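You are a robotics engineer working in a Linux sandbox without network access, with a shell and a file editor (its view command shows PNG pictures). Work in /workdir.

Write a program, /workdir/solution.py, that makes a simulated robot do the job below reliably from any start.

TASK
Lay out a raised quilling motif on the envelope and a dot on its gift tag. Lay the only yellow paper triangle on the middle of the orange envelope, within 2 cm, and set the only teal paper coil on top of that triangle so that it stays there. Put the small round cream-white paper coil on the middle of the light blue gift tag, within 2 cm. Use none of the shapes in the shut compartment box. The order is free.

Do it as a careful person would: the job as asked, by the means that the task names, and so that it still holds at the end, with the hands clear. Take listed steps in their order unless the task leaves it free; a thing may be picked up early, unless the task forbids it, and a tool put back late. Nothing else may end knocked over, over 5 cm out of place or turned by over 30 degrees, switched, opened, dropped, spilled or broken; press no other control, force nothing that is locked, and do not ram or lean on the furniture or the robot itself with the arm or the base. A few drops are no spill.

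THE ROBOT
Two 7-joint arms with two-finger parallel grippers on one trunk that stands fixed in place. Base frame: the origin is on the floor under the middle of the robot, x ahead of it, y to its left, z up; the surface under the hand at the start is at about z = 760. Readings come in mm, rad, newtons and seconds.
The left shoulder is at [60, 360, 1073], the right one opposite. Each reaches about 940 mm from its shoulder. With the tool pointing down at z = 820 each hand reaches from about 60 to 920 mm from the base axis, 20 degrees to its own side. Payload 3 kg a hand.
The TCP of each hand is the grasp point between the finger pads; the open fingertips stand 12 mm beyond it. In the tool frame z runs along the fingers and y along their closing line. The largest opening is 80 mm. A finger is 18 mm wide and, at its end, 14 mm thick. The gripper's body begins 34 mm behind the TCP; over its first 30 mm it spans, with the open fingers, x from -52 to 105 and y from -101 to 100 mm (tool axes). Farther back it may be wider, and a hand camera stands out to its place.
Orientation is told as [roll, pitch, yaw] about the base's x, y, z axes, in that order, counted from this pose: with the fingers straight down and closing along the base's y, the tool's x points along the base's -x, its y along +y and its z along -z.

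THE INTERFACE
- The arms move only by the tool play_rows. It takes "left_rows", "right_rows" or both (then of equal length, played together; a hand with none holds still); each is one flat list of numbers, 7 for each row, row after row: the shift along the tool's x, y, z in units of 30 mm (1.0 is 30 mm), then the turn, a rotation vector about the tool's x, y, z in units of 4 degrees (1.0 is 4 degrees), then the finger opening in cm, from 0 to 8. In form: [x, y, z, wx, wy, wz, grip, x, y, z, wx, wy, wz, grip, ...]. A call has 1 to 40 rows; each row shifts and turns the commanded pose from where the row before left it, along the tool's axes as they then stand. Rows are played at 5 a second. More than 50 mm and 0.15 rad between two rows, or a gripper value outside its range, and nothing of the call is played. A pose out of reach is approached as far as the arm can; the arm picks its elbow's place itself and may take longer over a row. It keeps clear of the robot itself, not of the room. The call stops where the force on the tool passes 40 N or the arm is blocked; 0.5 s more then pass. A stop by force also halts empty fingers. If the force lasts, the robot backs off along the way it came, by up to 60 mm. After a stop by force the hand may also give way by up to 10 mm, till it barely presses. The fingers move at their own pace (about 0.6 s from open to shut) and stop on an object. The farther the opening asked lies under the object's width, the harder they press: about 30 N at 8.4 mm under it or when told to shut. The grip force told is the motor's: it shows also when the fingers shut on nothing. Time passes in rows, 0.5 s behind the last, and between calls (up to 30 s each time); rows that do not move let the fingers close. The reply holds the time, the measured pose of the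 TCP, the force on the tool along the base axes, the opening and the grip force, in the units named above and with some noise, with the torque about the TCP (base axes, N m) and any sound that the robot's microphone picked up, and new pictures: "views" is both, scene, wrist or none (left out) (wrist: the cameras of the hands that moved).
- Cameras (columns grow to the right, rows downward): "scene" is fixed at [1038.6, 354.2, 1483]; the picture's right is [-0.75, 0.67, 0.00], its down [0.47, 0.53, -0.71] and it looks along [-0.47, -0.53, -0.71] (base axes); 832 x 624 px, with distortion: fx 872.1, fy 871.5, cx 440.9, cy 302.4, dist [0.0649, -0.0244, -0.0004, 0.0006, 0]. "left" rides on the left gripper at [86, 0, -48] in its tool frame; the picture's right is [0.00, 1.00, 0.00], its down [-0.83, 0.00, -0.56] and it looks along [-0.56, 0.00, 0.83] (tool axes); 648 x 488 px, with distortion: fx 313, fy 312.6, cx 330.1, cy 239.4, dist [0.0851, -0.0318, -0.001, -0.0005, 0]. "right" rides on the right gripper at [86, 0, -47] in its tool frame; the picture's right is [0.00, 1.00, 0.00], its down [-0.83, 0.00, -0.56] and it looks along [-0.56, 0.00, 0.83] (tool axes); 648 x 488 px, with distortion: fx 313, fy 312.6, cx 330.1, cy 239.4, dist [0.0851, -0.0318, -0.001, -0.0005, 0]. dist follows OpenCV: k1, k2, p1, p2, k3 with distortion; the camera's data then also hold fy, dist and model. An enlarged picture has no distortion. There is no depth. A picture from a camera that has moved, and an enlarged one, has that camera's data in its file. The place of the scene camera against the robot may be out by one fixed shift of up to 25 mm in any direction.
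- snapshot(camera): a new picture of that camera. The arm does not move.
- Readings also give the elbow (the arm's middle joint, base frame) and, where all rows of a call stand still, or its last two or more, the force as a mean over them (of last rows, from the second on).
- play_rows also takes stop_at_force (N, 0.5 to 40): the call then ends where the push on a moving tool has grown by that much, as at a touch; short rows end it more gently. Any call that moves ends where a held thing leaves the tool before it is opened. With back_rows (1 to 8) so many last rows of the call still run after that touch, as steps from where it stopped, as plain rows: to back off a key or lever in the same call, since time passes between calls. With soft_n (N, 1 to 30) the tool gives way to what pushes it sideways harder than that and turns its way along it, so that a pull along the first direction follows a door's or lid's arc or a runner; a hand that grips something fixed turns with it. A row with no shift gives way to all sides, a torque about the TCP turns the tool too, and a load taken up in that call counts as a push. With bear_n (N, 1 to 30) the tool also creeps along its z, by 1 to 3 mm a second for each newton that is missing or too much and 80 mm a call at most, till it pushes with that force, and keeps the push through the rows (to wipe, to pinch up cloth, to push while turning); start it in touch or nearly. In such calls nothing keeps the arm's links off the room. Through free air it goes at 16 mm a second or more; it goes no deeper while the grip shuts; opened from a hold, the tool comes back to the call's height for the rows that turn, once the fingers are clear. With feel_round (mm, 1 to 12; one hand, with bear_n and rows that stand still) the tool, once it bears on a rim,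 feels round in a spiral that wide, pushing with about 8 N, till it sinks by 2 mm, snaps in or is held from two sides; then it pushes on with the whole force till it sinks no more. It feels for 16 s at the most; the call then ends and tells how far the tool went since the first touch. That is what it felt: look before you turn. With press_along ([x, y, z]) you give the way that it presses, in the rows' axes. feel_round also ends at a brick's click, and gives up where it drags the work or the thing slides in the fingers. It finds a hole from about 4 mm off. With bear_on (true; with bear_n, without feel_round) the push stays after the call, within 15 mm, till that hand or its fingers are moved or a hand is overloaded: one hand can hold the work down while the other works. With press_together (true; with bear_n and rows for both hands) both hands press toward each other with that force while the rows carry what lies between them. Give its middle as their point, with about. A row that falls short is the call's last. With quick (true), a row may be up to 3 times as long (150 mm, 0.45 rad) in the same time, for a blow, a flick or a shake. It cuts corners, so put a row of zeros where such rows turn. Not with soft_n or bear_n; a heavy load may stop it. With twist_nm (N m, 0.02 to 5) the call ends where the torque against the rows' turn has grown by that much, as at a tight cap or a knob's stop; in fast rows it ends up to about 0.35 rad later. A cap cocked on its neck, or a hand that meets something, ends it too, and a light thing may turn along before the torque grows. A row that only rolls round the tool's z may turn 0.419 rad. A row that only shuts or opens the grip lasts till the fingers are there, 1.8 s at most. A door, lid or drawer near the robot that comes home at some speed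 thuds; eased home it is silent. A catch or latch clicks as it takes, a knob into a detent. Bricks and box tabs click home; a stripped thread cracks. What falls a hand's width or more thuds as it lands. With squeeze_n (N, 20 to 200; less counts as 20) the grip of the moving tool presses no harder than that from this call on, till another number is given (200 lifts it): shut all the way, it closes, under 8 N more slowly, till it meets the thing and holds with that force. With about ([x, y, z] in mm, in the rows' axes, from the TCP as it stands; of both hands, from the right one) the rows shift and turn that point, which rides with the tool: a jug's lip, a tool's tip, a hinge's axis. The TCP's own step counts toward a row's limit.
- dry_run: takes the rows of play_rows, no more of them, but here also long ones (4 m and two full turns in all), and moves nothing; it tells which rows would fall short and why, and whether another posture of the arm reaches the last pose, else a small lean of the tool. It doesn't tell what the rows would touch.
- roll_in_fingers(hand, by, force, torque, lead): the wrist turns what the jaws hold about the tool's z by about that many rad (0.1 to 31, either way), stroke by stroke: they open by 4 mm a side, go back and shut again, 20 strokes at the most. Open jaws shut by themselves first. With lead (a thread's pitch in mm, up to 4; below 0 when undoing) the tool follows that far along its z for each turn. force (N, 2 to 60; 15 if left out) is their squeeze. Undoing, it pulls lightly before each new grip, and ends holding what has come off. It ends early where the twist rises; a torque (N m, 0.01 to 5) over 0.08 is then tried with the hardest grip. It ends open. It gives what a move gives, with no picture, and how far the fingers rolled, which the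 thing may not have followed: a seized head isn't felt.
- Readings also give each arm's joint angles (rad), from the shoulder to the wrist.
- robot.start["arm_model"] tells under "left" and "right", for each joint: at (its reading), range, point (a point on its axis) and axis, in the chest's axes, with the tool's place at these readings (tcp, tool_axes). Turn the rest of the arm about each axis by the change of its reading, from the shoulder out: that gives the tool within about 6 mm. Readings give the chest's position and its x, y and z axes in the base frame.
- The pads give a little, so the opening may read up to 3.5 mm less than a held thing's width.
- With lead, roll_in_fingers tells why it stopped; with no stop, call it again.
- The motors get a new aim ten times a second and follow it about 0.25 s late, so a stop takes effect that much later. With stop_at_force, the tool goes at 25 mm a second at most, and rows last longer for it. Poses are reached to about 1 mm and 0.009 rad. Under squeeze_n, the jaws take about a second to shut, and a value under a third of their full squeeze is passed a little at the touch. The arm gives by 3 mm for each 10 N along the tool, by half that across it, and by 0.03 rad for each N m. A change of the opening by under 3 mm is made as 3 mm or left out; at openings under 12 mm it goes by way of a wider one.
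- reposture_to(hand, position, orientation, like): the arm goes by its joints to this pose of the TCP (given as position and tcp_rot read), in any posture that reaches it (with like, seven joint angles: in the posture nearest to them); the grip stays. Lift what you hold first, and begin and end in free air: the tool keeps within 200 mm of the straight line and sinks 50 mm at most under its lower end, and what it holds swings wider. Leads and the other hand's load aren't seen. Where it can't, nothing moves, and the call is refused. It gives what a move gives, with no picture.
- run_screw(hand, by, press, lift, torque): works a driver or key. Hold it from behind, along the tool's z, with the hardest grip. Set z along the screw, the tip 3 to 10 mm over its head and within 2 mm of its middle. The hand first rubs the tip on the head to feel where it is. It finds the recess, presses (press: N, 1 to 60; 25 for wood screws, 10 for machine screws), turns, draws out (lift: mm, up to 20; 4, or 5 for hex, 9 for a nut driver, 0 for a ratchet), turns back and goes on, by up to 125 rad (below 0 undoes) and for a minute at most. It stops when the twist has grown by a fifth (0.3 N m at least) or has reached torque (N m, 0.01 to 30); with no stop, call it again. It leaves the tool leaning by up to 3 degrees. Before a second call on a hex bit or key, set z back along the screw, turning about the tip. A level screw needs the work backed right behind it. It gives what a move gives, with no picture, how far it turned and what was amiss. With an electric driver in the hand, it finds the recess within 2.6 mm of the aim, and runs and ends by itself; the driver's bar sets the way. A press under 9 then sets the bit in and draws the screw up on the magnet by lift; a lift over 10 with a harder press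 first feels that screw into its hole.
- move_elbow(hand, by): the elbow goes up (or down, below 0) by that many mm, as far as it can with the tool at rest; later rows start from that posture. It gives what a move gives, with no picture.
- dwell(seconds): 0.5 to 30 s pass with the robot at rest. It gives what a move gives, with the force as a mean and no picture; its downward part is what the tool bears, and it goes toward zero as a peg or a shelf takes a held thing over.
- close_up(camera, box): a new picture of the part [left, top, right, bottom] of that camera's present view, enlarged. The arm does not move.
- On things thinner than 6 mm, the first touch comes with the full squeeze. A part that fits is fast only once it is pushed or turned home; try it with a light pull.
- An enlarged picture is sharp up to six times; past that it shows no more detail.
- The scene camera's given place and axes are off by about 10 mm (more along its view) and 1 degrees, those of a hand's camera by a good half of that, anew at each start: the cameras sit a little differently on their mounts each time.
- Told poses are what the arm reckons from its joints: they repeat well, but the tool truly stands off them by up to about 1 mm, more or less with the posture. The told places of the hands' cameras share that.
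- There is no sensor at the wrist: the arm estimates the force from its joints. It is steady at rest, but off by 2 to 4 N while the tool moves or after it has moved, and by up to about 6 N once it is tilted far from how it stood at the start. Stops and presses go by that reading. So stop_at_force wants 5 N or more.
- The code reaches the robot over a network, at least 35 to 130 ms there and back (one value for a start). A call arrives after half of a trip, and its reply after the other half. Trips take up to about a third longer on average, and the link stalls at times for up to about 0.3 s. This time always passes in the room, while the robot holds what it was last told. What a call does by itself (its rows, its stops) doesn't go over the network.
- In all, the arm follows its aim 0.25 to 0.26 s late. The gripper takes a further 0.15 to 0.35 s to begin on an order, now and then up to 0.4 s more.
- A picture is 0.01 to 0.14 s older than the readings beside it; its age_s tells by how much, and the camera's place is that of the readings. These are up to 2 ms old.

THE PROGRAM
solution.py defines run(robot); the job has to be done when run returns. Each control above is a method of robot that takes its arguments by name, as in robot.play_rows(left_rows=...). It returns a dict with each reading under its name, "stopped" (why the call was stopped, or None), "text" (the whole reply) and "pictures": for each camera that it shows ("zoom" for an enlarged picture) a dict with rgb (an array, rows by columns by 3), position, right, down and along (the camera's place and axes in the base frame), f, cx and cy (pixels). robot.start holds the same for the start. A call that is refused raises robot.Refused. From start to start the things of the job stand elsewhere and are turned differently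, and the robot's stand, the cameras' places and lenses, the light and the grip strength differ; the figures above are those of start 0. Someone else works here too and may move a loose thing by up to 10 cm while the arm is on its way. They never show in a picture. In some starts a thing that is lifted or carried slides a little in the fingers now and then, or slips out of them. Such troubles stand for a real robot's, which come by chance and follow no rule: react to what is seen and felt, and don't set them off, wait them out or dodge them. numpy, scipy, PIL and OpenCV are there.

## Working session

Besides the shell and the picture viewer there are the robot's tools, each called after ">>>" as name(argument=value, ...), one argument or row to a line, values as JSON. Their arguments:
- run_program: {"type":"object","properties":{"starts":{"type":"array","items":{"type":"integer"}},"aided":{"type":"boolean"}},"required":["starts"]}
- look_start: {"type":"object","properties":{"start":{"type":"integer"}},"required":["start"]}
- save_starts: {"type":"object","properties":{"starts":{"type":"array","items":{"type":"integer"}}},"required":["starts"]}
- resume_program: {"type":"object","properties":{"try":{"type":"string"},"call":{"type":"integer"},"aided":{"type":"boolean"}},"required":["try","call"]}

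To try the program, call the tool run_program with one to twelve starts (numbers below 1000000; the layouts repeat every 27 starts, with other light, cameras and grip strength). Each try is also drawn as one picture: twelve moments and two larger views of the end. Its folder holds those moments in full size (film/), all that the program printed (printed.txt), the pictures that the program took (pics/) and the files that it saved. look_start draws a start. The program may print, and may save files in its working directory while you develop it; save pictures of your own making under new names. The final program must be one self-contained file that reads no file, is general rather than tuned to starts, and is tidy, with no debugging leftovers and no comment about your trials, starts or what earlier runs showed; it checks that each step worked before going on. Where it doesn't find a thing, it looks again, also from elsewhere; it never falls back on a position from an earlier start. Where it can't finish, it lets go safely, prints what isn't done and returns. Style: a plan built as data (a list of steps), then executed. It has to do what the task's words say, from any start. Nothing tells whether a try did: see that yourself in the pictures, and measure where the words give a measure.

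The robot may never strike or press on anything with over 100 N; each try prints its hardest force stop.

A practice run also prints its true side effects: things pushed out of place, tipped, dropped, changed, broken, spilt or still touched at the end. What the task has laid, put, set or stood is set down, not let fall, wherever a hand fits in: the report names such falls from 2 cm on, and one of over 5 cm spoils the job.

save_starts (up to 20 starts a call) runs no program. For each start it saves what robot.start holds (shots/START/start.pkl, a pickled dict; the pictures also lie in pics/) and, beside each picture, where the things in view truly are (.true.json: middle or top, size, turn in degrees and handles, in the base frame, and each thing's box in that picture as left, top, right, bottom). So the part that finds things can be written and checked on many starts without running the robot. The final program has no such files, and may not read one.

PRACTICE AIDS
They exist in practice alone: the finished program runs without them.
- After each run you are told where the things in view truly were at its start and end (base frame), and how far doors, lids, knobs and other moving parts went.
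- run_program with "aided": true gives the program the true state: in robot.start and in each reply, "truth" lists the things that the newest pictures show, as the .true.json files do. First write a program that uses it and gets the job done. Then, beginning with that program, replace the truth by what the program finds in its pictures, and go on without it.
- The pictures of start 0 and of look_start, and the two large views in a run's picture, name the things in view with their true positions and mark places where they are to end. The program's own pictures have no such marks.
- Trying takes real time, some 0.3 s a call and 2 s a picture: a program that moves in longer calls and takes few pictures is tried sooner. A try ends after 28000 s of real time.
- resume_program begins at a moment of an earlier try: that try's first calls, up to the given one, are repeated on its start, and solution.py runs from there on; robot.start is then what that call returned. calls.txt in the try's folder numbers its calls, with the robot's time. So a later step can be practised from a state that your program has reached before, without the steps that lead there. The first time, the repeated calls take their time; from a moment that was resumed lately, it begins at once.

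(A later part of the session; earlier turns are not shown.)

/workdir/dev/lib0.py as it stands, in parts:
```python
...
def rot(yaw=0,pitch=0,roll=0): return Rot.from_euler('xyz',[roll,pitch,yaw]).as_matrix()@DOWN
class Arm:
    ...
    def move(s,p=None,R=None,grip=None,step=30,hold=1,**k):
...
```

```bash
cd /workdir; for s in 1 5 7; do grep -h -A1 "left the tool" runs/006_start$s/printed.txt | grep -v "^--" | cut -c1-75| awk '{$1=$1};1'; done; grep -n " 8[2-9]\.. s" runs/006_start5/calls.txt
cat > dev/e5.py <<'E'
def run(robot):
    T=robot.start['truth']; L=Arm(robot,'left')
    c=np.array(T[2]['centre']); y=np.radians(T[0]['yaw']); g=np.array(T[0]['centre'])-1.5*np.array([np.cos(y),np.sin(y),0])
    d=c-g; yaw=(np.arctan2(d[1],d[0])+np.pi/2)%np.pi-np.pi/2
    L.move([c[0],c[1],800],rot(yaw),grip=20); L.cp=L.p
    L.move([c[0],c[1],777],step=8); L.move([c[0],c[1],769],step=.5,stop_at_force=5); L.move(L.p+[0,0,1.1]); L.move(grip=5,squeeze_n=20,hold=3)
    L.move([c[0],c[1],790],step=8); L.move([g[0],g[1],790],step=8); L.move([g[0],g[1],783],step=8)
    L.move([g[0],g[1],775],step=.5,stop_at_force=5); L.move(grip=20,hold=3); L.move([g[0],g[1],840],step=10,views='wrist')
    print(L.last['truth'][2])
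E
cat dev/lib0.py dev/e5.py | sed "s/^        print(s.side,'move'.*/        print(s.p,o[s.side+'_gripper_width'],o[s.side+'_gripper_force'])/" > solution.py
```

```text
left move [700. 0. 807.] err [-59. 52.4 -0.4] [0.0018 0.0071 0. ] F
* tri [508.0, 172.0, 796.0] 122.0 -> [708.0, -44.0, 764.0] -164.0 til
left move [700. 0. 807.] err [ 0.4 0.1 -0.2] [-0.0019 -0.0007 0.001 ] F
* tri [708.0, -42.0, 797.0] -180.0 -> [704.0, -2.0, 764.0] 180.0 tilt
left move [650. -50. 807.] err [-11.1 7. 0.2] [ 0.0018 0.0013 -0.002
* tri [383.0, 138.0, 796.0] -57.0 -> [612.0, -25.0, 764.0] -52.0 tilt
left move [648.7 -48.5 783. ] err [-0.21 -0.43 -0.2 ] [ 0.002 0. -0.
* teal [649.0, -48.0, 796.0] 50.0 -> [635.0, -59.0, 764.0] -119.0 til
left move [648.7 -48.5 775. ] err [-0.11 -0.43 8. ] [0. 0. 0.] F [1.3, -0
left move [648.6 -48.9 783. ] err [-0.1 0. -0.2] [0. 0. 0.] F [0.0, -0.5,
left move [748. 1. 807.] err [-0.8 1.03 -0.4 ] [ 0.002 -0. -0. ] F
* teal [672.0, 201.0, 796.0] -9.0 -> [764.0, 22.0, 764.0] -11.0 tilt
56:56 82.3 s play_rows
57:57 82.8 s play_rows
58:58 82.9 s close_up
59:59 84.7 s play_rows
60:60 86.1 s play_rows
61:61 87.2 s play_rows
62:62 87.3 s close_up
63:63 88.5 s play_rows
64:64 88.6 s close_up
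65:65 89.6 s play_rows
```

>>> resume_program(
  try="runs/006_start5",
  call=62,
  aided=true,
)

```text
start 5: the program ran to its end; ended at 107 s after 11 calls; force stops 0; side effects: teal coil tipped; picture: runs/007_start5/film.png
truly, at the start (base frame, mm): quilled triangle middle [384.0, 43.0, 762.0], turned -19.0 degrees; gift envelope middle [650.0, -50.0, 760.0], turned -91.0 degrees; quilled coil middle [487.0, -31.0, 762.0], turned 50.0 degrees; quilled coil middle [425.0, -171.0, 762.0], turned 102.0 degrees; gift tag middle [737.0, -293.0, 760.0], turned 45.0 degrees; quilled triangle middle [621.0, 93.0, 762.0], turned -90.0 degrees; craft glue tip cap middle [620.0, -350.0, 767.0], turned -90.0 degrees; orange envelope end middle [651.0, 24.0, 760.0], turned to 0.1 degrees (shut 0.0, open 70.0); craft glue bottle middle [578.0, -115.0, 772.0], turned -20.0 degrees; tweezer leg middle [614.0, 344.0, 765.0], turned to -0.0 degrees (shut 0.0, open 6.0); orange envelope flap middle [649.0, -134.0, 760.0], turned to -0.0 degrees (shut 0.0, open 178.0); craft glue nozzle middle [593.0, -72.0, 772.0], turned -20.0 degrees; quilled triangle middle [723.0, -5.0, 762.0], turned -90.0 degrees; craft tweezers middle [620.0, 344.0, 765.0], turned -78.0 degrees; orange envelope end middle [649.0, -124.0, 761.0], turned to -0.6 degrees (shut 0.0, open 70.0); quilled triangle middle [703.0, -34.0, 762.0], turned -90.0 degrees
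truly, at the end (base frame, mm): quilled triangle middle [649.0, -49.0, 764.0], turned -51.0 degrees; gift envelope middle [649.0, -49.0, 760.0], turned -91.0 degrees; quilled coil middle [649.0, -48.0, 769.0], turned -119.0 degrees; quilled coil middle [425.0, -171.0, 762.0], turned 102.0 degrees; gift tag middle [737.0, -293.0, 760.0], turned 45.0 degrees; craft glue nozzle middle [593.0, -72.0, 772.0], turned -20.0 degrees; quilled triangle middle [703.0, -34.0, 762.0], turned -90.0 degrees; orange envelope end middle [651.0, 24.0, 760.0], turned to 0.1 degrees (shut 0.0, open 70.0); orange envelope end middle [648.0, -123.0, 761.0], turned to -0.6 degrees (shut 0.0, open 70.0); quilled triangle middle [723.0, -5.0, 762.0], turned -90.0 degrees; orange envelope flap middle [647.0, -133.0, 760.0], turned to -0.0 degrees (shut 0.0, open 178.0); craft glue bottle middle [578.0, -115.0, 772.0], turned -20.0 degrees; quilled triangle middle [744.0, -22.0, 762.0], turned -90.0 degrees; quilled triangle middle [743.0, -74.0, 762.0], turned -90.0 degrees; quilled triangle middle [753.0, -45.0, 762.0], turned -90.0 degrees; quilled triangle middle [750.0, -100.0, 763.0], turned -90.0 degrees
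truly, parts that move: orange envelope end turns from 0 (shut) to 70 (open) degrees: 0.1 at the start, 0 to 0.1 on the way, 0 at the end; tweezer leg turns from 0 (shut) to 6 (open) degrees: -0 at the start, -0 to -0 on the way, -0 at the end; orange envelope flap turns from 0 (shut) to 178 (open) degrees: -0 at the start, -0 to -0 on the way, -0 at the end; orange envelope end turns from 0 (shut) to 70 (open) degrees: -0.6 at the start, -1.1 to -0.6 on the way, -1.1 at the end; orange envelope end turns from 0 (shut) to 70 (open) degrees: 0.1 at the start, -0.6 to 0.1 on the way, 0.1 at the end; green envelope end turns from 0 (shut) to 70 (open) degrees: 0.1 at the start, 0.1 to 0.1 on the way, 0.1 at the end; green envelope end turns from 0 (shut) to 70 (open) degrees: -0.6 at the start, -0.6 to -0.6 on the way, -0.6 at the end; green envelope end turns from 0 (shut) to 70 (open) degrees: 0.1 at the start, 0.1 to 0.1 on the way, 0.1 at the end
[635.2 -59.5 799.6] 20.1 0.0
[634.8 -59.4 777.8] 20.1 0.0
[634.6 -59.1 773.3] 20.1 0.0
[634.7 -59.  774.7] 20.1 0.0
[634.7 -59.  774.7] 7.5 7.6
[635.4 -59.1 789.7] 7.5 6.8
[649.6 -49.2 789.7] 7.5 7.4
[649.7 -49.  783.4] 7.5 7.4
[649.7 -49.1 778.7] 7.5 7.0
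[649.7 -49.1 778.7] 20.4 0.0
[648.8 -48.9 840.3] 20.4 0.1
{'name': 'quilled coil', 'centre': [649.0, -48.0, 769.0], 'size': [8.0, 8.0, 5.0], 'yaw': -119.0, 'tilt': 180, 'foot_top_z': [766.0, 771.0]}
```

```bash
cd /workdir; cat > dev/e6.py <<'E'
SH={'left':np.array([60,360.]),'right':np.array([60,-360.])}
def run(robot):
    L=Arm(robot,'left'); R=Arm(robot,'right'); names=['tri','env','teal','cream','tag']; st={'T':robot.start['truth']}
    def T(n): return st['T'][names.index(n)]
    def P(n): return np.array(T(n)['centre'])
    def mv(a,p=None,yaw=None,**k):
        o=a.move(p,None if yaw is None else rot(yaw),**k); st['T']=o['truth']
        e=a.p-a.cp; a.cp=a.cp+e*(1 if np.linalg.norm(e)>1.3 else .5); return o
    def centroid():
        y=np.radians(T('tri')['yaw']); return P('tri')-2*np.array([np.cos(y),np.sin(y),0]),y
    def transfer(a,n,dest):
        for attempt in range(4):
            for k in range(2):
                if n=='tri':
                    c,y=centroid(); yaw=min([(y+np.radians(-17)+np.pi)%np.pi-np.pi/2],key=abs)
                else: yaw=0; c=P(n)
                mv(a,[c[0],c[1],815],yaw,grip=32 if n=='tri' else 20)
            mv(a,[c[0],c[1],778],step=10)
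            mv(a,[c[0],c[1],769],step=.5,stop_at_force=5); mv(a,a.p+[0,0,1.1]); z0=a.p[2]
            w0={'tri':16.,'teal':8,'cream':7}[n]
            mv(a,grip=w0-3,squeeze_n=20,hold=3); w=a.last[a.side+'_gripper_width']; f=a.last[a.side+'_gripper_force']
            g=dest(); H=z0+HEIGHT
            for p,s in (([c[0],c[1],H],8),([g[0],g[1],H],SPEED),([g[0],g[1],g[2]+17],8)):
                o=mv(a,p,step=s)
                if o['stopped']: break
            if not o['stopped']: o=mv(a,[g[0],g[1],g[2]+9],step=.5,stop_at_force=5)
            if 'left the tool' in str(o['stopped']) or a.last[a.side+'_gripper_width']<w-1.2:
                mv(a,hold=4)
                print('SLIP',n,'w',w,f,a.last[a.side+'_gripper_width'],'hand',a.p.round(),'obj',P(n),'dist',np.linalg.norm(a.p[:2]-P(n)[:2]).round(),'tilt',T(n)['tilt'])
                mv(a,[a.p[0],a.p[1],815]); continue
            print('ok',n,w,f,'rel',(P(n)-a.p).round(),T(n)['tilt'])
            mv(a,grip=w+12,hold=3); mv(a,[g[0],g[1],815],step=10)
            return
    def envgoal():
        g=P('env'); d=g[:2]-SH['left']; r=np.linalg.norm(d); g[:2]=SH['left']+d*min(1,794/r); g[2]=761; return g
    mv(L,[450,450,1000])
    transfer(R,'cream',lambda:P('tag'))
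    mv(R,[450,-450,1000])
    transfer(L,'teal',lambda:envgoal()+[0,40,0])
    transfer(L,'tri',envgoal)
E
(cat dev/lib0.py | sed "s/^        print(s.side,'move'.*//"; echo "HEIGHT=33; SPEED=15"; cat dev/e6.py) > solution.py
```

```text
(no output)
```

>>> run_program(
  starts=[1,5,7,9,10,11,12,13],
  aided=true,
)

```text
start 1: the program ran to its end; ended at 118 s after 58 calls; force stops 0; side effects: none; picture: runs/008_start1/film.png
truly, at the start (base frame, mm): quilled triangle middle [507.0, 171.0, 762.0], turned 145.0 degrees; gift envelope middle [700.0, 0.0, 760.0], turned -91.0 degrees; quilled coil middle [580.0, 192.0, 762.0], turned -59.0 degrees; quilled coil middle [495.0, -119.0, 762.0], turned 112.0 degrees; gift tag middle [684.0, -214.0, 760.0], turned -41.0 degrees; craft glue tip cap middle [670.0, -300.0, 767.0], turned -90.0 degrees; quilled triangle middle [671.0, 143.0, 762.0], turned -90.0 degrees; orange envelope end middle [701.0, 74.0, 760.0], turned to 0.1 degrees (shut 0.0, open 70.0); craft glue nozzle middle [643.0, -22.0, 772.0], turned -20.0 degrees; gift tag middle [740.0, -400.0, 760.0], turned -82.0 degrees; craft glue bottle middle [628.0, -65.0, 772.0], turned -20.0 degrees; quilled triangle middle [753.0, 16.0, 762.0], turned -90.0 degrees; quilled triangle middle [773.0, 46.0, 762.0], turned -90.0 degrees; orange envelope end middle [699.0, -74.0, 761.0], turned to -0.6 degrees (shut 0.0, open 70.0); orange envelope flap middle [699.0, -84.0, 760.0], turned to -0.0 degrees (shut 0.0, open 178.0); quilled triangle middle [794.0, 28.0, 762.0], turned -90.0 degrees
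truly, at the end (base frame, mm): quilled triangle middle [700.0, -1.0, 764.0], turned 134.0 degrees; gift envelope middle [700.0, 0.0, 760.0], turned -91.0 degrees; quilled coil middle [700.0, 40.0, 764.0], turned -59.0 degrees; quilled coil middle [684.0, -213.0, 763.0], turned 112.0 degrees; gift tag middle [684.0, -214.0, 760.0], turned -41.0 degrees; craft glue nozzle middle [643.0, -22.0, 772.0], turned -20.0 degrees; quilled triangle middle [753.0, 16.0, 762.0], turned -90.0 degrees; orange envelope end middle [701.0, 74.0, 760.0], turned to 0.1 degrees (shut 0.0, open 70.0); orange envelope end middle [699.0, -74.0, 761.0], turned to -0.6 degrees (shut 0.0, open 70.0); quilled triangle middle [773.0, 46.0, 762.0], turned -90.0 degrees; orange envelope flap middle [699.0, -84.0, 760.0], turned to -0.0 degrees (shut 0.0, open 178.0); craft glue bottle middle [628.0, -65.0, 772.0], turned -20.0 degrees; quilled triangle middle [793.0, -24.0, 762.0], turned -90.0 degrees; quilled triangle middle [794.0, 28.0, 762.0], turned -90.0 degrees; quilled triangle middle [803.0, 5.0, 762.0], turned -90.0 degrees; quilled triangle middle [800.0, -50.0, 763.0], turned -90.0 degrees
truly, parts that move: orange envelope end turns from 0 (shut) to 70 (open) degrees: 0.1 at the start, 0 to 0.1 on the way, 0.1 at the end; orange envelope end turns from 0 (shut) to 70 (open) degrees: -0.6 at the start, -1.1 to -0.5 on the way, -0.6 at the end; orange envelope flap turns from 0 (shut) to 178 (open) degrees: -0 at the start, -0 to -0 on the way, -0 at the end; tweezer leg turns from 0 (shut) to 6 (open) degrees: -0 at the start, -0 to -0 on the way, -0 at the end; orange envelope end turns from 0 (shut) to 70 (open) degrees: -0.6 at the start, -0.6 to 0.1 on the way, 0.1 at the end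; green envelope end turns from 0 (shut) to 70 (open) degrees: 0.1 at the start, 0.1 to 0.1 on the way, 0.1 at the end
ok cream 6.3 27.6 rel [  0.   0. -11.] 0
ok teal 6.7 26.1 rel [ -0.   0. -11.] 0
SLIP tri w 15.2 19.7 12.6 hand [535. 146. 806.] obj [504. 151. 763.] dist 32.0 tilt 0
SLIP tri w 15.2 18.6 12.9 hand [575.  97. 806.] obj [563. 113. 763.] dist 20.0 tilt 0
ok tri 15.2 19.1 rel [ -1.  -0. -11.] 0

start 5: the program ran to its end; ended at 113 s after 48 calls; force stops 0; side effects: none; picture: runs/008_start5/film.png
truly, at the start (base frame, mm): quilled triangle middle [384.0, 43.0, 762.0], turned -19.0 degrees; gift envelope middle [650.0, -50.0, 760.0], turned -91.0 degrees; quilled coil middle [487.0, -31.0, 762.0], turned 50.0 degrees; quilled coil middle [425.0, -171.0, 762.0], turned 102.0 degrees; gift tag middle [737.0, -293.0, 760.0], turned 45.0 degrees; quilled triangle middle [621.0, 93.0, 762.0], turned -90.0 degrees; craft glue tip cap middle [620.0, -350.0, 767.0], turned -90.0 degrees; orange envelope end middle [651.0, 24.0, 760.0], turned to 0.1 degrees (shut 0.0, open 70.0); craft glue bottle middle [578.0, -115.0, 772.0], turned -20.0 degrees; tweezer leg middle [614.0, 344.0, 765.0], turned to -0.0 degrees (shut 0.0, open 6.0); orange envelope flap middle [649.0, -134.0, 760.0], turned to -0.0 degrees (shut 0.0, open 178.0); craft glue nozzle middle [593.0, -72.0, 772.0], turned -20.0 degrees; quilled triangle middle [723.0, -5.0, 762.0], turned -90.0 degrees; craft tweezers middle [620.0, 344.0, 765.0], turned -78.0 degrees; orange envelope end middle [649.0, -124.0, 761.0], turned to -0.6 degrees (shut 0.0, open 70.0); quilled triangle middle [703.0, -34.0, 762.0], turned -90.0 degrees
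truly, at the end (base frame, mm): quilled triangle middle [650.0, -50.0, 764.0], turned -13.0 degrees; gift envelope middle [650.0, -50.0, 760.0], turned -91.0 degrees; quilled coil middle [645.0, -11.0, 764.0], turned 50.0 degrees; quilled coil middle [738.0, -292.0, 763.0], turned 102.0 degrees; gift tag middle [737.0, -293.0, 760.0], turned 45.0 degrees; craft glue nozzle middle [593.0, -72.0, 772.0], turned -20.0 degrees; quilled triangle middle [703.0, -34.0, 762.0], turned -90.0 degrees; orange envelope end middle [651.0, 24.0, 760.0], turned to 0.1 degrees (shut 0.0, open 70.0); orange envelope end middle [649.0, -124.0, 761.0], turned to -0.6 degrees (shut 0.0, open 70.0); quilled triangle middle [723.0, -5.0, 762.0], turned -90.0 degrees; orange envelope flap middle [649.0, -134.0, 760.0], turned to -0.0 degrees (shut 0.0, open 178.0); craft glue bottle middle [578.0, -115.0, 772.0], turned -20.0 degrees; quilled triangle middle [743.0, -74.0, 762.0], turned -90.0 degrees; quilled triangle middle [744.0, -22.0, 762.0], turned -90.0 degrees; quilled triangle middle [753.0, -45.0, 762.0], turned -90.0 degrees; quilled triangle middle [750.0, -100.0, 763.0], turned -90.0 degrees
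truly, parts that move: orange envelope end turns from 0 (shut) to 70 (open) degrees: 0.1 at the start, 0 to 0.1 on the way, 0.1 at the end; tweezer leg turns from 0 (shut) to 6 (open) degrees: -0 at the start, -0 to -0 on the way, -0 at the end; orange envelope flap turns from 0 (shut) to 178 (open) degrees: -0 at the start, -0 to -0 on the way, -0 at the end; orange envelope end turns from 0 (shut) to 70 (open) degrees: -0.6 at the start, -1 to -0.5 on the way, -0.7 at the end; orange envelope end turns from 0 (shut) to 70 (open) degrees: -0.6 at the start, -0.6 to -0.6 on the way, -0.6 at the end; green envelope end turns from 0 (shut) to 70 (open) degrees: 0.1 at the start, 0.1 to 0.1 on the way, 0.1 at the end; orange envelope end turns from 0 (shut) to 70 (open) degrees: -1.1 at the start, -1.1 to -0.5 on the way, -0.6 at the end
ok cream 6.6 7.5 rel [  0.   1. -10.] 0
ok teal 7.8 7.3 rel [ -5.  -0. -10.] 1
SLIP tri w 15.6 5.9 12.8 hand [650. -50. 806.] obj [630. -44. 764.] dist 21.0 tilt 0
ok tri 15.6 5.9 rel [ -0.   0. -10.] 1

start 7: the program ran to its end; ended at 113 s after 48 calls; force stops 0; side effects: none; picture: runs/008_start7/film.png
truly, at the start (base frame, mm): quilled triangle middle [643.0, 175.0, 762.0], turned -169.0 degrees; gift envelope middle [750.0, 0.0, 760.0], turned -91.0 degrees; quilled coil middle [673.0, 201.0, 762.0], turned -8.0 degrees; quilled coil middle [389.0, -226.0, 762.0], turned 155.0 degrees; gift tag middle [704.0, -160.0, 760.0], turned 178.0 degrees; quilled triangle middle [721.0, 143.0, 762.0], turned -90.0 degrees; tweezer leg middle [714.0, 394.0, 765.0], turned to -0.0 degrees (shut 0.0, open 6.0); craft tweezers middle [720.0, 394.0, 765.0], turned -78.0 degrees; orange envelope end middle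 [751.0, 74.0, 760.0], turned to 0.1 degrees (shut 0.0, open 70.0); quilled triangle middle [823.0, 367.0, 766.0], turned -90.0 degrees; craft glue tip cap middle [720.0, -300.0, 767.0], turned -90.0 degrees; quilled triangle middle [825.0, 394.0, 766.0], turned -90.0 degrees; craft glue bottle middle [678.0, -65.0, 772.0], turned -20.0 degrees; quilled triangle middle [848.0, 365.0, 766.0], turned -90.0 degrees; craft glue nozzle middle [693.0, -22.0, 772.0], turned -20.0 degrees; quilled triangle middle [825.0, 431.0, 766.0], turned -90.0 degrees
truly, at the end (base frame, mm): quilled triangle middle [751.0, 0.0, 764.0], turned -166.0 degrees; gift envelope middle [750.0, 0.0, 760.0], turned -91.0 degrees; quilled coil middle [765.0, 174.0, 762.0], turned 8.0 degrees; quilled coil middle [704.0, -160.0, 763.0], turned 157.0 degrees; gift tag middle [704.0, -160.0, 760.0], turned 178.0 degrees; craft glue nozzle middle [693.0, -22.0, 772.0], turned -20.0 degrees; quilled triangle middle [803.0, 16.0, 762.0], turned -90.0 degrees; orange envelope end middle [749.0, -74.0, 761.0], turned to -0.6 degrees (shut 0.0, open 70.0); orange envelope end middle [751.0, 73.0, 760.0], turned to 0.1 degrees (shut 0.0, open 70.0); orange envelope flap middle [749.0, -84.0, 760.0], turned to -0.0 degrees (shut 0.0, open 178.0); quilled triangle middle [823.0, 46.0, 762.0], turned -90.0 degrees; craft glue bottle middle [678.0, -65.0, 772.0], turned -20.0 degrees; quilled triangle middle [843.0, -24.0, 762.0], turned -90.0 degrees; quilled triangle middle [844.0, 28.0, 762.0], turned -90.0 degrees; quilled triangle middle [853.0, 5.0, 762.0], turned -90.0 degrees; quilled triangle middle [850.0, -50.0, 763.0], turned -90.0 degrees
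truly, parts that move: tweezer leg turns from 0 (shut) to 6 (open) degrees: -0 at the start, -0 to -0 on the way, -0 at the end; orange envelope end turns from 0 (shut) to 70 (open) degrees: 0.1 at the start, -0.6 to 0.1 on the way, 0.1 at the end; orange envelope flap turns from 0 (shut) to 178 (open) degrees: -0 at the start, -0 to -0 on the way, -0 at the end; orange envelope end turns from 0 (shut) to 70 (open) degrees: -0.6 at the start, -0.6 to -0.6 on the way, -0.6 at the end; orange envelope end turns from 0 (shut) to 70 (open) degrees: 0.1 at the start, 0 to 0.1 on the way, 0.1 at the end; green envelope end turns from 0 (shut) to 70 (open) degrees: 0.1 at the start, 0.1 to 0.1 on the way, 0.1 at the end; orange envelope end turns from 0 (shut) to 70 (open) degrees: -1.1 at the start, -1.1 to -0.6 on the way, -0.6 at the end
SLIP cream w 6.7 7.5 4.0 hand [ 548. -193.  807.] obj [ 521. -199.  762.] dist 27.0 tilt 0
ok cream 6.8 6.1 rel [ -0.   0. -11.] 0
ok teal 4.6 0.0 rel [ 14. 134. -12.] 0
ok tri 15.6 4.2 rel [  0.  -0. -11.] 0

start 9: the program ran to its end; ended at 87 s after 38 calls; force stops 0; side effects: none; picture: runs/008_start9/film.png
truly, at the start (base frame, mm): quilled triangle middle [458.0, 144.0, 762.0], turned 78.0 degrees; gift envelope middle [700.0, 50.0, 760.0], turned -91.0 degrees; quilled coil middle [552.0, 67.0, 762.0], turned 148.0 degrees; quilled coil middle [520.0, -50.0, 762.0], turned -90.0 degrees; gift tag middle [693.0, -140.0, 760.0], turned -164.0 degrees; craft glue tip cap middle [670.0, -250.0, 767.0], turned -90.0 degrees; quilled triangle middle [671.0, 193.0, 762.0], turned -90.0 degrees; gift tag middle [740.0, -350.0, 760.0], turned -82.0 degrees; tweezer leg middle [664.0, 444.0, 765.0],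 turned to -0.0 degrees (shut 0.0, open 6.0); orange envelope end middle [701.0, 124.0, 760.0], turned to 0.1 degrees (shut 0.0, open 70.0); craft glue bottle middle [628.0, -15.0, 772.0], turned -20.0 degrees; orange envelope flap middle [699.0, -34.0, 760.0], turned to -0.0 degrees (shut 0.0, open 178.0); craft tweezers middle [670.0, 444.0, 765.0], turned -78.0 degrees; orange envelope end middle [699.0, -24.0, 761.0], turned to -0.6 degrees (shut 0.0, open 70.0); craft glue nozzle middle [643.0, 28.0, 772.0], turned -20.0 degrees; quilled triangle middle [774.0, 417.0, 766.0], turned -90.0 degrees
truly, at the end (base frame, mm): quilled triangle middle [701.0, 50.0, 764.0], turned 82.0 degrees; gift envelope middle [700.0, 50.0, 760.0], turned -91.0 degrees; quilled coil middle [700.0, 91.0, 764.0], turned 148.0 degrees; quilled coil middle [693.0, -139.0, 763.0], turned -90.0 degrees; gift tag middle [693.0, -140.0, 760.0], turned -164.0 degrees; quilled triangle middle [753.0, 66.0, 762.0], turned -90.0 degrees; craft glue nozzle middle [643.0, 28.0, 772.0], turned -20.0 degrees; orange envelope end middle [701.0, 124.0, 760.0], turned to 0.1 degrees (shut 0.0, open 70.0); orange envelope end middle [699.0, -24.0, 761.0], turned to -0.6 degrees (shut 0.0, open 70.0); quilled triangle middle [774.0, 95.0, 762.0], turned -90.0 degrees; orange envelope flap middle [699.0, -34.0, 760.0], turned to -0.0 degrees (shut 0.0, open 178.0); quilled triangle middle [793.0, 26.0, 762.0], turned -90.0 degrees; craft glue bottle middle [628.0, -15.0, 772.0], turned -20.0 degrees; quilled triangle middle [794.0, 78.0, 762.0], turned -90.0 degrees; quilled triangle middle [803.0, 55.0, 762.0], turned -90.0 degrees; quilled triangle middle [800.0, 0.0, 763.0], turned -90.0 degrees
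truly, parts that move: tweezer leg turns from 0 (shut) to 6 (open) degrees: -0 at the start, -0 to -0 on the way, -0 at the end; orange envelope end turns from 0 (shut) to 70 (open) degrees: 0.1 at the start, 0 to 0.1 on the way, 0.1 at the end; orange envelope flap turns from 0 (shut) to 178 (open) degrees: -0 at the start, -0 to -0 on the way, -0 at the end; orange envelope end turns from 0 (shut) to 70 (open) degrees: -0.6 at the start, -1 to -0.5 on the way, -0.5 at the end; orange envelope end turns from 0 (shut) to 70 (open) degrees: -0.6 at the start, -0.6 to -0.6 on the way, -0.6 at the end; green envelope end turns from 0 (shut) to 70 (open) degrees: 0.1 at the start, 0.1 to 0.1 on the way, 0.1 at the end; orange envelope end turns from 0 (shut) to 70 (open) degrees: -1.1 at the start, -1.1 to -0.6 on the way, -0.6 at the end
ok cream 6.1 32.1 rel [ -0.   1. -10.] 0
ok teal 6.8 28.2 rel [ -0.   1. -12.] 0
ok tri 14.8 17.9 rel [  1.   0. -12.] 0

start 10: the program ran to its end; ended at 87 s after 38 calls; force stops 0; side effects: none; picture: runs/008_start10/film.png
truly, at the start (base frame, mm): quilled triangle middle [420.0, 168.0, 762.0], turned -41.0 degrees; gift envelope middle [700.0, 50.0, 760.0], turned -91.0 degrees; quilled coil middle [542.0, 49.0, 762.0], turned 170.0 degrees; quilled coil middle [480.0, -75.0, 762.0], turned 96.0 degrees; gift tag middle [688.0, -179.0, 760.0], turned -82.0 degrees; quilled triangle middle [671.0, 193.0, 762.0], turned -90.0 degrees; craft glue tip cap middle [670.0, -250.0, 767.0], turned -90.0 degrees; orange envelope end middle [701.0, 124.0, 760.0], turned to 0.1 degrees (shut 0.0, open 70.0); craft glue nozzle middle [643.0, 28.0, 772.0], turned -20.0 degrees; craft glue bottle middle [628.0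, -15.0, 772.0], turned -20.0 degrees; quilled triangle middle [753.0, 66.0, 762.0], turned -90.0 degrees; quilled triangle middle [774.0, 95.0, 762.0], turned -90.0 degrees; orange envelope flap middle [699.0, -34.0, 760.0], turned to -0.0 degrees (shut 0.0, open 178.0); orange envelope end middle [699.0, -24.0, 761.0], turned to -0.6 degrees (shut 0.0, open 70.0); quilled triangle middle [794.0, 78.0, 762.0], turned -90.0 degrees; gift tag middle [740.0, -350.0, 760.0], turned -82.0 degrees
truly, at the end (base frame, mm): quilled triangle middle [700.0, 50.0, 764.0], turned -38.0 degrees; gift envelope middle [700.0, 50.0, 760.0], turned -91.0 degrees; quilled coil middle [700.0, 90.0, 764.0], turned 170.0 degrees; quilled coil middle [689.0, -177.0, 763.0], turned 95.0 degrees; gift tag middle [688.0, -179.0, 760.0], turned -82.0 degrees; craft glue nozzle middle [643.0, 28.0, 772.0], turned -20.0 degrees; quilled triangle middle [753.0, 66.0, 762.0], turned -90.0 degrees; orange envelope end middle [701.0, 124.0, 760.0], turned to 0.1 degrees (shut 0.0, open 70.0); orange envelope end middle [699.0, -24.0, 761.0], turned to -0.6 degrees (shut 0.0, open 70.0); quilled triangle middle [774.0, 95.0, 762.0], turned -90.0 degrees; orange envelope flap middle [699.0, -34.0, 760.0], turned to -0.0 degrees (shut 0.0, open 178.0); craft glue bottle middle [628.0, -15.0, 772.0], turned -20.0 degrees; quilled triangle middle [793.0, 26.0, 762.0], turned -90.0 degrees; quilled triangle middle [794.0, 78.0, 762.0], turned -90.0 degrees; quilled triangle middle [803.0, 55.0, 762.0], turned -90.0 degrees; quilled triangle middle [800.0, 0.0, 763.0], turned -90.0 degrees
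truly, parts that move: orange envelope end turns from 0 (shut) to 70 (open) degrees: 0.1 at the start, 0 to 0.1 on the way, 0.1 at the end; orange envelope flap turns from 0 (shut) to 178 (open) degrees: -0 at the start, -0 to -0 on the way, -0 at the end; orange envelope end turns from 0 (shut) to 70 (open) degrees: -0.6 at the start, -1.1 to -0.5 on the way, -0.6 at the end; tweezer leg turns from 0 (shut) to 6 (open) degrees: -0 at the start, -0 to -0 on the way, -0 at the end; orange envelope end turns from 0 (shut) to 70 (open) degrees: -0.6 at the start, -0.6 to -0.6 on the way, -0.6 at the end; green envelope end turns from 0 (shut) to 70 (open) degrees: 0.1 at the start, 0.1 to 0.1 on the way, 0.1 at the end
ok cream 6.0 22.9 rel [  1.   1. -10.] 0
ok teal 7.2 29.2 rel [  0.   0. -11.] 0
ok tri 15.0 21.0 rel [ -0.  -0. -11.] 0

start 11: the program ran to its end; ended at 88 s after 38 calls; force stops 0; side effects: none; picture: runs/008_start11/film.png
truly, at the start (base frame, mm): quilled triangle middle [619.0, 194.0, 762.0], turned 41.0 degrees; gift envelope middle [700.0, 50.0, 760.0], turned -91.0 degrees; quilled coil middle [562.0, 57.0, 762.0], turned 123.0 degrees; quilled coil middle [520.0, -50.0, 762.0], turned -90.0 degrees; gift tag middle [754.0, -252.0, 760.0], turned -35.0 degrees; craft glue tip cap middle [670.0, -250.0, 767.0], turned -90.0 degrees; quilled triangle middle [671.0, 193.0, 762.0], turned -90.0 degrees; gift tag middle [740.0, -350.0, 760.0], turned -82.0 degrees; orange envelope end middle [701.0, 124.0, 760.0], turned to 0.1 degrees (shut 0.0, open 70.0); craft glue nozzle middle [643.0, 28.0, 772.0], turned -20.0 degrees; craft glue bottle middle [628.0, -15.0, 772.0], turned -20.0 degrees; tweezer leg middle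 [664.0, 444.0, 765.0], turned to -0.0 degrees (shut 0.0, open 6.0); craft tweezers middle [670.0, 444.0, 765.0], turned -78.0 degrees; orange envelope flap middle [699.0, -34.0, 760.0], turned to -0.0 degrees (shut 0.0, open 178.0); orange envelope end middle [699.0, -24.0, 761.0], turned to -0.6 degrees (shut 0.0, open 70.0); quilled triangle middle [753.0, 66.0, 762.0], turned -90.0 degrees
truly, at the end (base frame, mm): quilled triangle middle [699.0, 49.0, 764.0], turned 44.0 degrees; gift envelope middle [700.0, 50.0, 760.0], turned -91.0 degrees; quilled coil middle [700.0, 89.0, 764.0], turned 122.0 degrees; quilled coil middle [754.0, -252.0, 763.0], turned -90.0 degrees; gift tag middle [754.0, -252.0, 760.0], turned -35.0 degrees; craft glue nozzle middle [643.0, 28.0, 772.0], turned -20.0 degrees; quilled triangle middle [753.0, 66.0, 762.0], turned -90.0 degrees; orange envelope end middle [701.0, 123.0, 760.0], turned to 0.1 degrees (shut 0.0, open 70.0); orange envelope end middle [699.0, -24.0, 761.0], turned to -0.6 degrees (shut 0.0, open 70.0); quilled triangle middle [774.0, 95.0, 762.0], turned -90.0 degrees; orange envelope flap middle [699.0, -34.0, 760.0], turned to -0.0 degrees (shut 0.0, open 178.0); craft glue bottle middle [628.0, -15.0, 772.0], turned -20.0 degrees; quilled triangle middle [793.0, 26.0, 762.0], turned -90.0 degrees; quilled triangle middle [794.0, 78.0, 762.0], turned -90.0 degrees; quilled triangle middle [803.0, 55.0, 762.0], turned -90.0 degrees; quilled triangle middle [800.0, 0.0, 763.0], turned -90.0 degrees
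truly, parts that move: orange envelope end turns from 0 (shut) to 70 (open) degrees: 0.1 at the start, 0 to 0.1 on the way, 0.1 at the end; tweezer leg turns from 0 (shut) to 6 (open) degrees: -0 at the start, -0 to -0 on the way, -0 at the end; orange envelope flap turns from 0 (shut) to 178 (open) degrees: -0 at the start, -0 to -0 on the way, -0 at the end; orange envelope end turns from 0 (shut) to 70 (open) degrees: -0.6 at the start, -1 to -0.5 on the way, -0.5 at the end; orange envelope end turns from 0 (shut) to 70 (open) degrees: -0.6 at the start, -0.6 to -0.6 on the way, -0.6 at the end; green envelope end turns from 0 (shut) to 70 (open) degrees: 0.1 at the start, -0.6 to 0.1 on the way, -0.6 at the end; green envelope end turns from 0 (shut) to 70 (open) degrees: 0.1 at the start, 0.1 to 0.1 on the way, 0.1 at the end; green envelope end turns from 0 (shut) to 70 (open) degrees: -0.6 at the start, -0.6 to -0.6 on the way, -0.6 at the end
ok cream 6.0 31.1 rel [  0.   0. -10.] 0
ok teal 6.4 27.5 rel [ -1.  -1. -11.] 0
ok tri 15.0 17.8 rel [ -1.  -0. -11.] 0

start 12: the program ran to its end; ended at 93 s after 38 calls; force stops 0; side effects: none; picture: runs/008_start12/film.png
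truly, at the start (base frame, mm): quilled triangle middle [501.0, 205.0, 762.0], turned 119.0 degrees; gift envelope middle [650.0, 50.0, 760.0], turned -91.0 degrees; quilled coil middle [497.0, 288.0, 762.0], turned -30.0 degrees; quilled coil middle [428.0, -88.0, 762.0], turned 129.0 degrees; gift tag middle [605.0, -180.0, 760.0], turned 94.0 degrees; quilled triangle middle [621.0, 193.0, 762.0], turned -90.0 degrees; tweezer leg middle [614.0, 444.0, 765.0], turned to -0.0 degrees (shut 0.0, open 6.0); craft tweezers middle [620.0, 444.0, 765.0], turned -78.0 degrees; orange envelope end middle [651.0, 124.0, 760.0], turned to 0.1 degrees (shut 0.0, open 70.0); quilled triangle middle [724.0, 417.0, 766.0], turned -90.0 degrees; quilled triangle middle [748.0, 415.0, 766.0], turned -90.0 degrees; craft glue bottle middle [578.0, -15.0, 772.0], turned -20.0 degrees; quilled triangle middle [725.0, 481.0, 766.0], turned -90.0 degrees; craft glue tip cap middle [620.0, -250.0, 767.0], turned -90.0 degrees; orange envelope flap middle [649.0, -34.0, 760.0], turned to -0.0 degrees (shut 0.0, open 178.0); craft glue nozzle middle [593.0, 28.0, 772.0], turned -20.0 degrees
truly, at the end (base frame, mm): quilled triangle middle [649.0, 49.0, 764.0], turned 122.0 degrees; gift envelope middle [650.0, 50.0, 760.0], turned -91.0 degrees; quilled coil middle [574.0, 276.0, 762.0], turned -20.0 degrees; quilled coil middle [605.0, -179.0, 763.0], turned 130.0 degrees; gift tag middle [605.0, -180.0, 760.0], turned 95.0 degrees; craft glue nozzle middle [593.0, 28.0, 772.0], turned -20.0 degrees; quilled triangle middle [703.0, 66.0, 762.0], turned -90.0 degrees; orange envelope end middle [649.0, -24.0, 761.0], turned to -0.6 degrees (shut 0.0, open 70.0); orange envelope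 end middle [651.0, 123.0, 760.0], turned to 0.1 degrees (shut 0.0, open 70.0); orange envelope flap middle [649.0, -34.0, 760.0], turned to -0.0 degrees (shut 0.0, open 178.0); quilled triangle middle [724.0, 95.0, 762.0], turned -90.0 degrees; craft glue bottle middle [578.0, -15.0, 772.0], turned -20.0 degrees; quilled triangle middle [743.0, 26.0, 762.0], turned -90.0 degrees; quilled triangle middle [744.0, 78.0, 762.0], turned -90.0 degrees; quilled triangle middle [753.0, 55.0, 762.0], turned -90.0 degrees; quilled triangle middle [750.0, 0.0, 763.0], turned -90.0 degrees
truly, parts that move: tweezer leg turns from 0 (shut) to 6 (open) degrees: -0 at the start, -0 to -0 on the way, -0 at the end; orange envelope end turns from 0 (shut) to 70 (open) degrees: 0.1 at the start, -0.6 to 0.1 on the way, 0.1 at the end; orange envelope flap turns from 0 (shut) to 178 (open) degrees: -0 at the start, -0 to -0 on the way, -0 at the end; orange envelope end turns from 0 (shut) to 70 (open) degrees: -0.6 at the start, -0.7 to -0.6 on the way, -0.7 at the end; orange envelope end turns from 0 (shut) to 70 (open) degrees: 0.1 at the start, 0 to 0.1 on the way, 0.1 at the end; green envelope end turns from 0 (shut) to 70 (open) degrees: 0.1 at the start, 0.1 to 0.1 on the way, 0.1 at the end; orange envelope end turns from 0 (shut) to 70 (open) degrees: -0.6 at the start, -1.1 to -0.6 on the way, -0.6 at the end
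ok cream 7.0 5.3 rel [  0.  -1. -10.] 0
ok teal 5.5 0.0 rel [-76. 187. -11.] 0
ok tri 15.7 4.4 rel [ 0. -1. -9.] 0

start 13: the program ran to its end; ended at 97 s after 38 calls; force stops 0; side effects: none; picture: runs/008_start13/film.png
truly, at the start (base frame, mm): quilled triangle middle [633.0, 102.0, 762.0], turned 156.0 degrees; gift envelope middle [750.0, -50.0, 760.0], turned -91.0 degrees; quilled coil middle [663.0, 195.0, 762.0], turned 41.0 degrees; quilled coil middle [542.0, -159.0, 762.0], turned -7.0 degrees; gift tag middle [643.0, -319.0, 760.0], turned -2.0 degrees; craft glue bottle middle [678.0, -115.0, 772.0], turned -20.0 degrees; quilled triangle middle [721.0, 93.0, 762.0], turned -90.0 degrees; craft glue tip cap middle [720.0, -350.0, 767.0], turned -90.0 degrees; tweezer leg middle [714.0, 344.0, 765.0], turned to -0.0 degrees (shut 0.0, open 6.0); craft tweezers middle [720.0, 344.0, 765.0], turned -78.0 degrees; craft glue nozzle middle [693.0, -72.0, 772.0], turned -20.0 degrees; orange envelope flap middle [749.0, -134.0, 760.0], turned to -0.0 degrees (shut 0.0, open 178.0); orange envelope end middle [749.0, -124.0, 761.0], turned to -0.6 degrees (shut 0.0, open 70.0); orange envelope end middle [751.0, 24.0, 760.0], turned to 0.1 degrees (shut 0.0, open 70.0); quilled triangle middle [848.0, 315.0, 766.0], turned -90.0 degrees; gift tag middle [790.0, -450.0, 760.0], turned -82.0 degrees
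truly, at the end (base frame, mm): quilled triangle middle [742.0, -47.0, 764.0], turned 159.0 degrees; gift envelope middle [750.0, -50.0, 760.0], turned -91.0 degrees; quilled coil middle [743.0, -6.0, 764.0], turned 47.0 degrees; quilled coil middle [643.0, -318.0, 763.0], turned -7.0 degrees; gift tag middle [643.0, -319.0, 760.0], turned -2.0 degrees; craft glue nozzle middle [693.0, -72.0, 772.0], turned -20.0 degrees; quilled triangle middle [803.0, -34.0, 762.0], turned -90.0 degrees; orange envelope end middle [751.0, 24.0, 760.0], turned to 0.1 degrees (shut 0.0, open 70.0); orange envelope end middle [749.0, -124.0, 761.0], turned to -0.6 degrees (shut 0.0, open 70.0); orange envelope flap middle [749.0, -134.0, 760.0], turned to -0.0 degrees (shut 0.0, open 178.0); quilled triangle middle [823.0, -5.0, 762.0], turned -90.0 degrees; craft glue bottle middle [678.0, -115.0, 772.0], turned -20.0 degrees; quilled triangle middle [844.0, -22.0, 762.0], turned -90.0 degrees; quilled triangle middle [843.0, -74.0, 762.0], turned -90.0 degrees; quilled triangle middle [853.0, -45.0, 762.0], turned -90.0 degrees; quilled triangle middle [850.0, -100.0, 763.0], turned -90.0 degrees
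truly, parts that move: tweezer leg turns from 0 (shut) to 6 (open) degrees: -0 at the start, -0 to -0 on the way, -0 at the end; orange envelope flap turns from 0 (shut) to 178 (open) degrees: -0 at the start, -0 to -0 on the way, -0 at the end; orange envelope end turns from 0 (shut) to 70 (open) degrees: -0.6 at the start, -1.1 to -0.6 on the way, -0.6 at the end; orange envelope end turns from 0 (shut) to 70 (open) degrees: 0.1 at the start, 0 to 0.1 on the way, 0.1 at the end; orange envelope end turns from 0 (shut) to 70 (open) degrees: -0.6 at the start, -0.6 to 0.1 on the way, 0.1 at the end; green envelope end turns from 0 (shut) to 70 (open) degrees: 0.1 at the start, 0.1 to 0.1 on the way, 0.1 at the end; compartment box lid turns from 0 (shut) to 115 (open) degrees: -0 at the start, -0 to -0 on the way, -0 at the end
ok cream 6.7 5.8 rel [ -0.   1. -10.] 0
ok teal 8.0 4.9 rel [ -0.   0. -10.] 0
ok tri 15.7 5.7 rel [ -1.  -1. -12.] 0
```

```bash
cd /workdir; cat > dev/data.py <<'E'
import pickle,cv2,numpy as np,glob
def load(run):
    log=pickle.load(open(f'/workdir/runs/{run}/log.pkl','rb'))
    for e in log:
        if 'pic' in e: e['pic']['rgb']=cv2.imdecode(e['pic']['rgb'],1)
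    return log
RUNS=[f'006_start{i}' for i in (1,2,4,5,7,8)]
def tile(ims,n,w,out,labels=None):
    o=[]
    for i,im in enumerate(ims):
        if im.ndim==2: im=cv2.cvtColor(im,cv2.COLOR_GRAY2RGB)
        im=cv2.resize(im,(w,int(w*ims[0].shape[0]/ims[0].shape[1])),interpolation=cv2.INTER_AREA)[:,:,::-1].copy()
        if labels: cv2.putText(im,labels[i],(3,13),0,0.42,(0,0,255),1)
        o.append(im)
    while len(o)%n: o.append(o[0]*0)
    cv2.imwrite(out,np.vstack([np.hstack(o[i:i+n]) for i in range(0,len(o),n)]))
E
cd dev; python3 -c "
from data import *
ims=[];lab=[];s=[]
for r in RUNS:
    log=load(r)
    for e in log:
        if e['label'].endswith(':cream') and not e['label'].startswith('carry'): ims.append(e['pic']['rgb']);lab.append(r[4:]+e['label'])
    s+=[e['pic']['rgb'] for e in log if e['label']=='survey' and e['side']=='right']
tile(ims,8,220,'t1.png',lab); tile(s,3,560,'t2.png')
"
```

```text
(no output)
```

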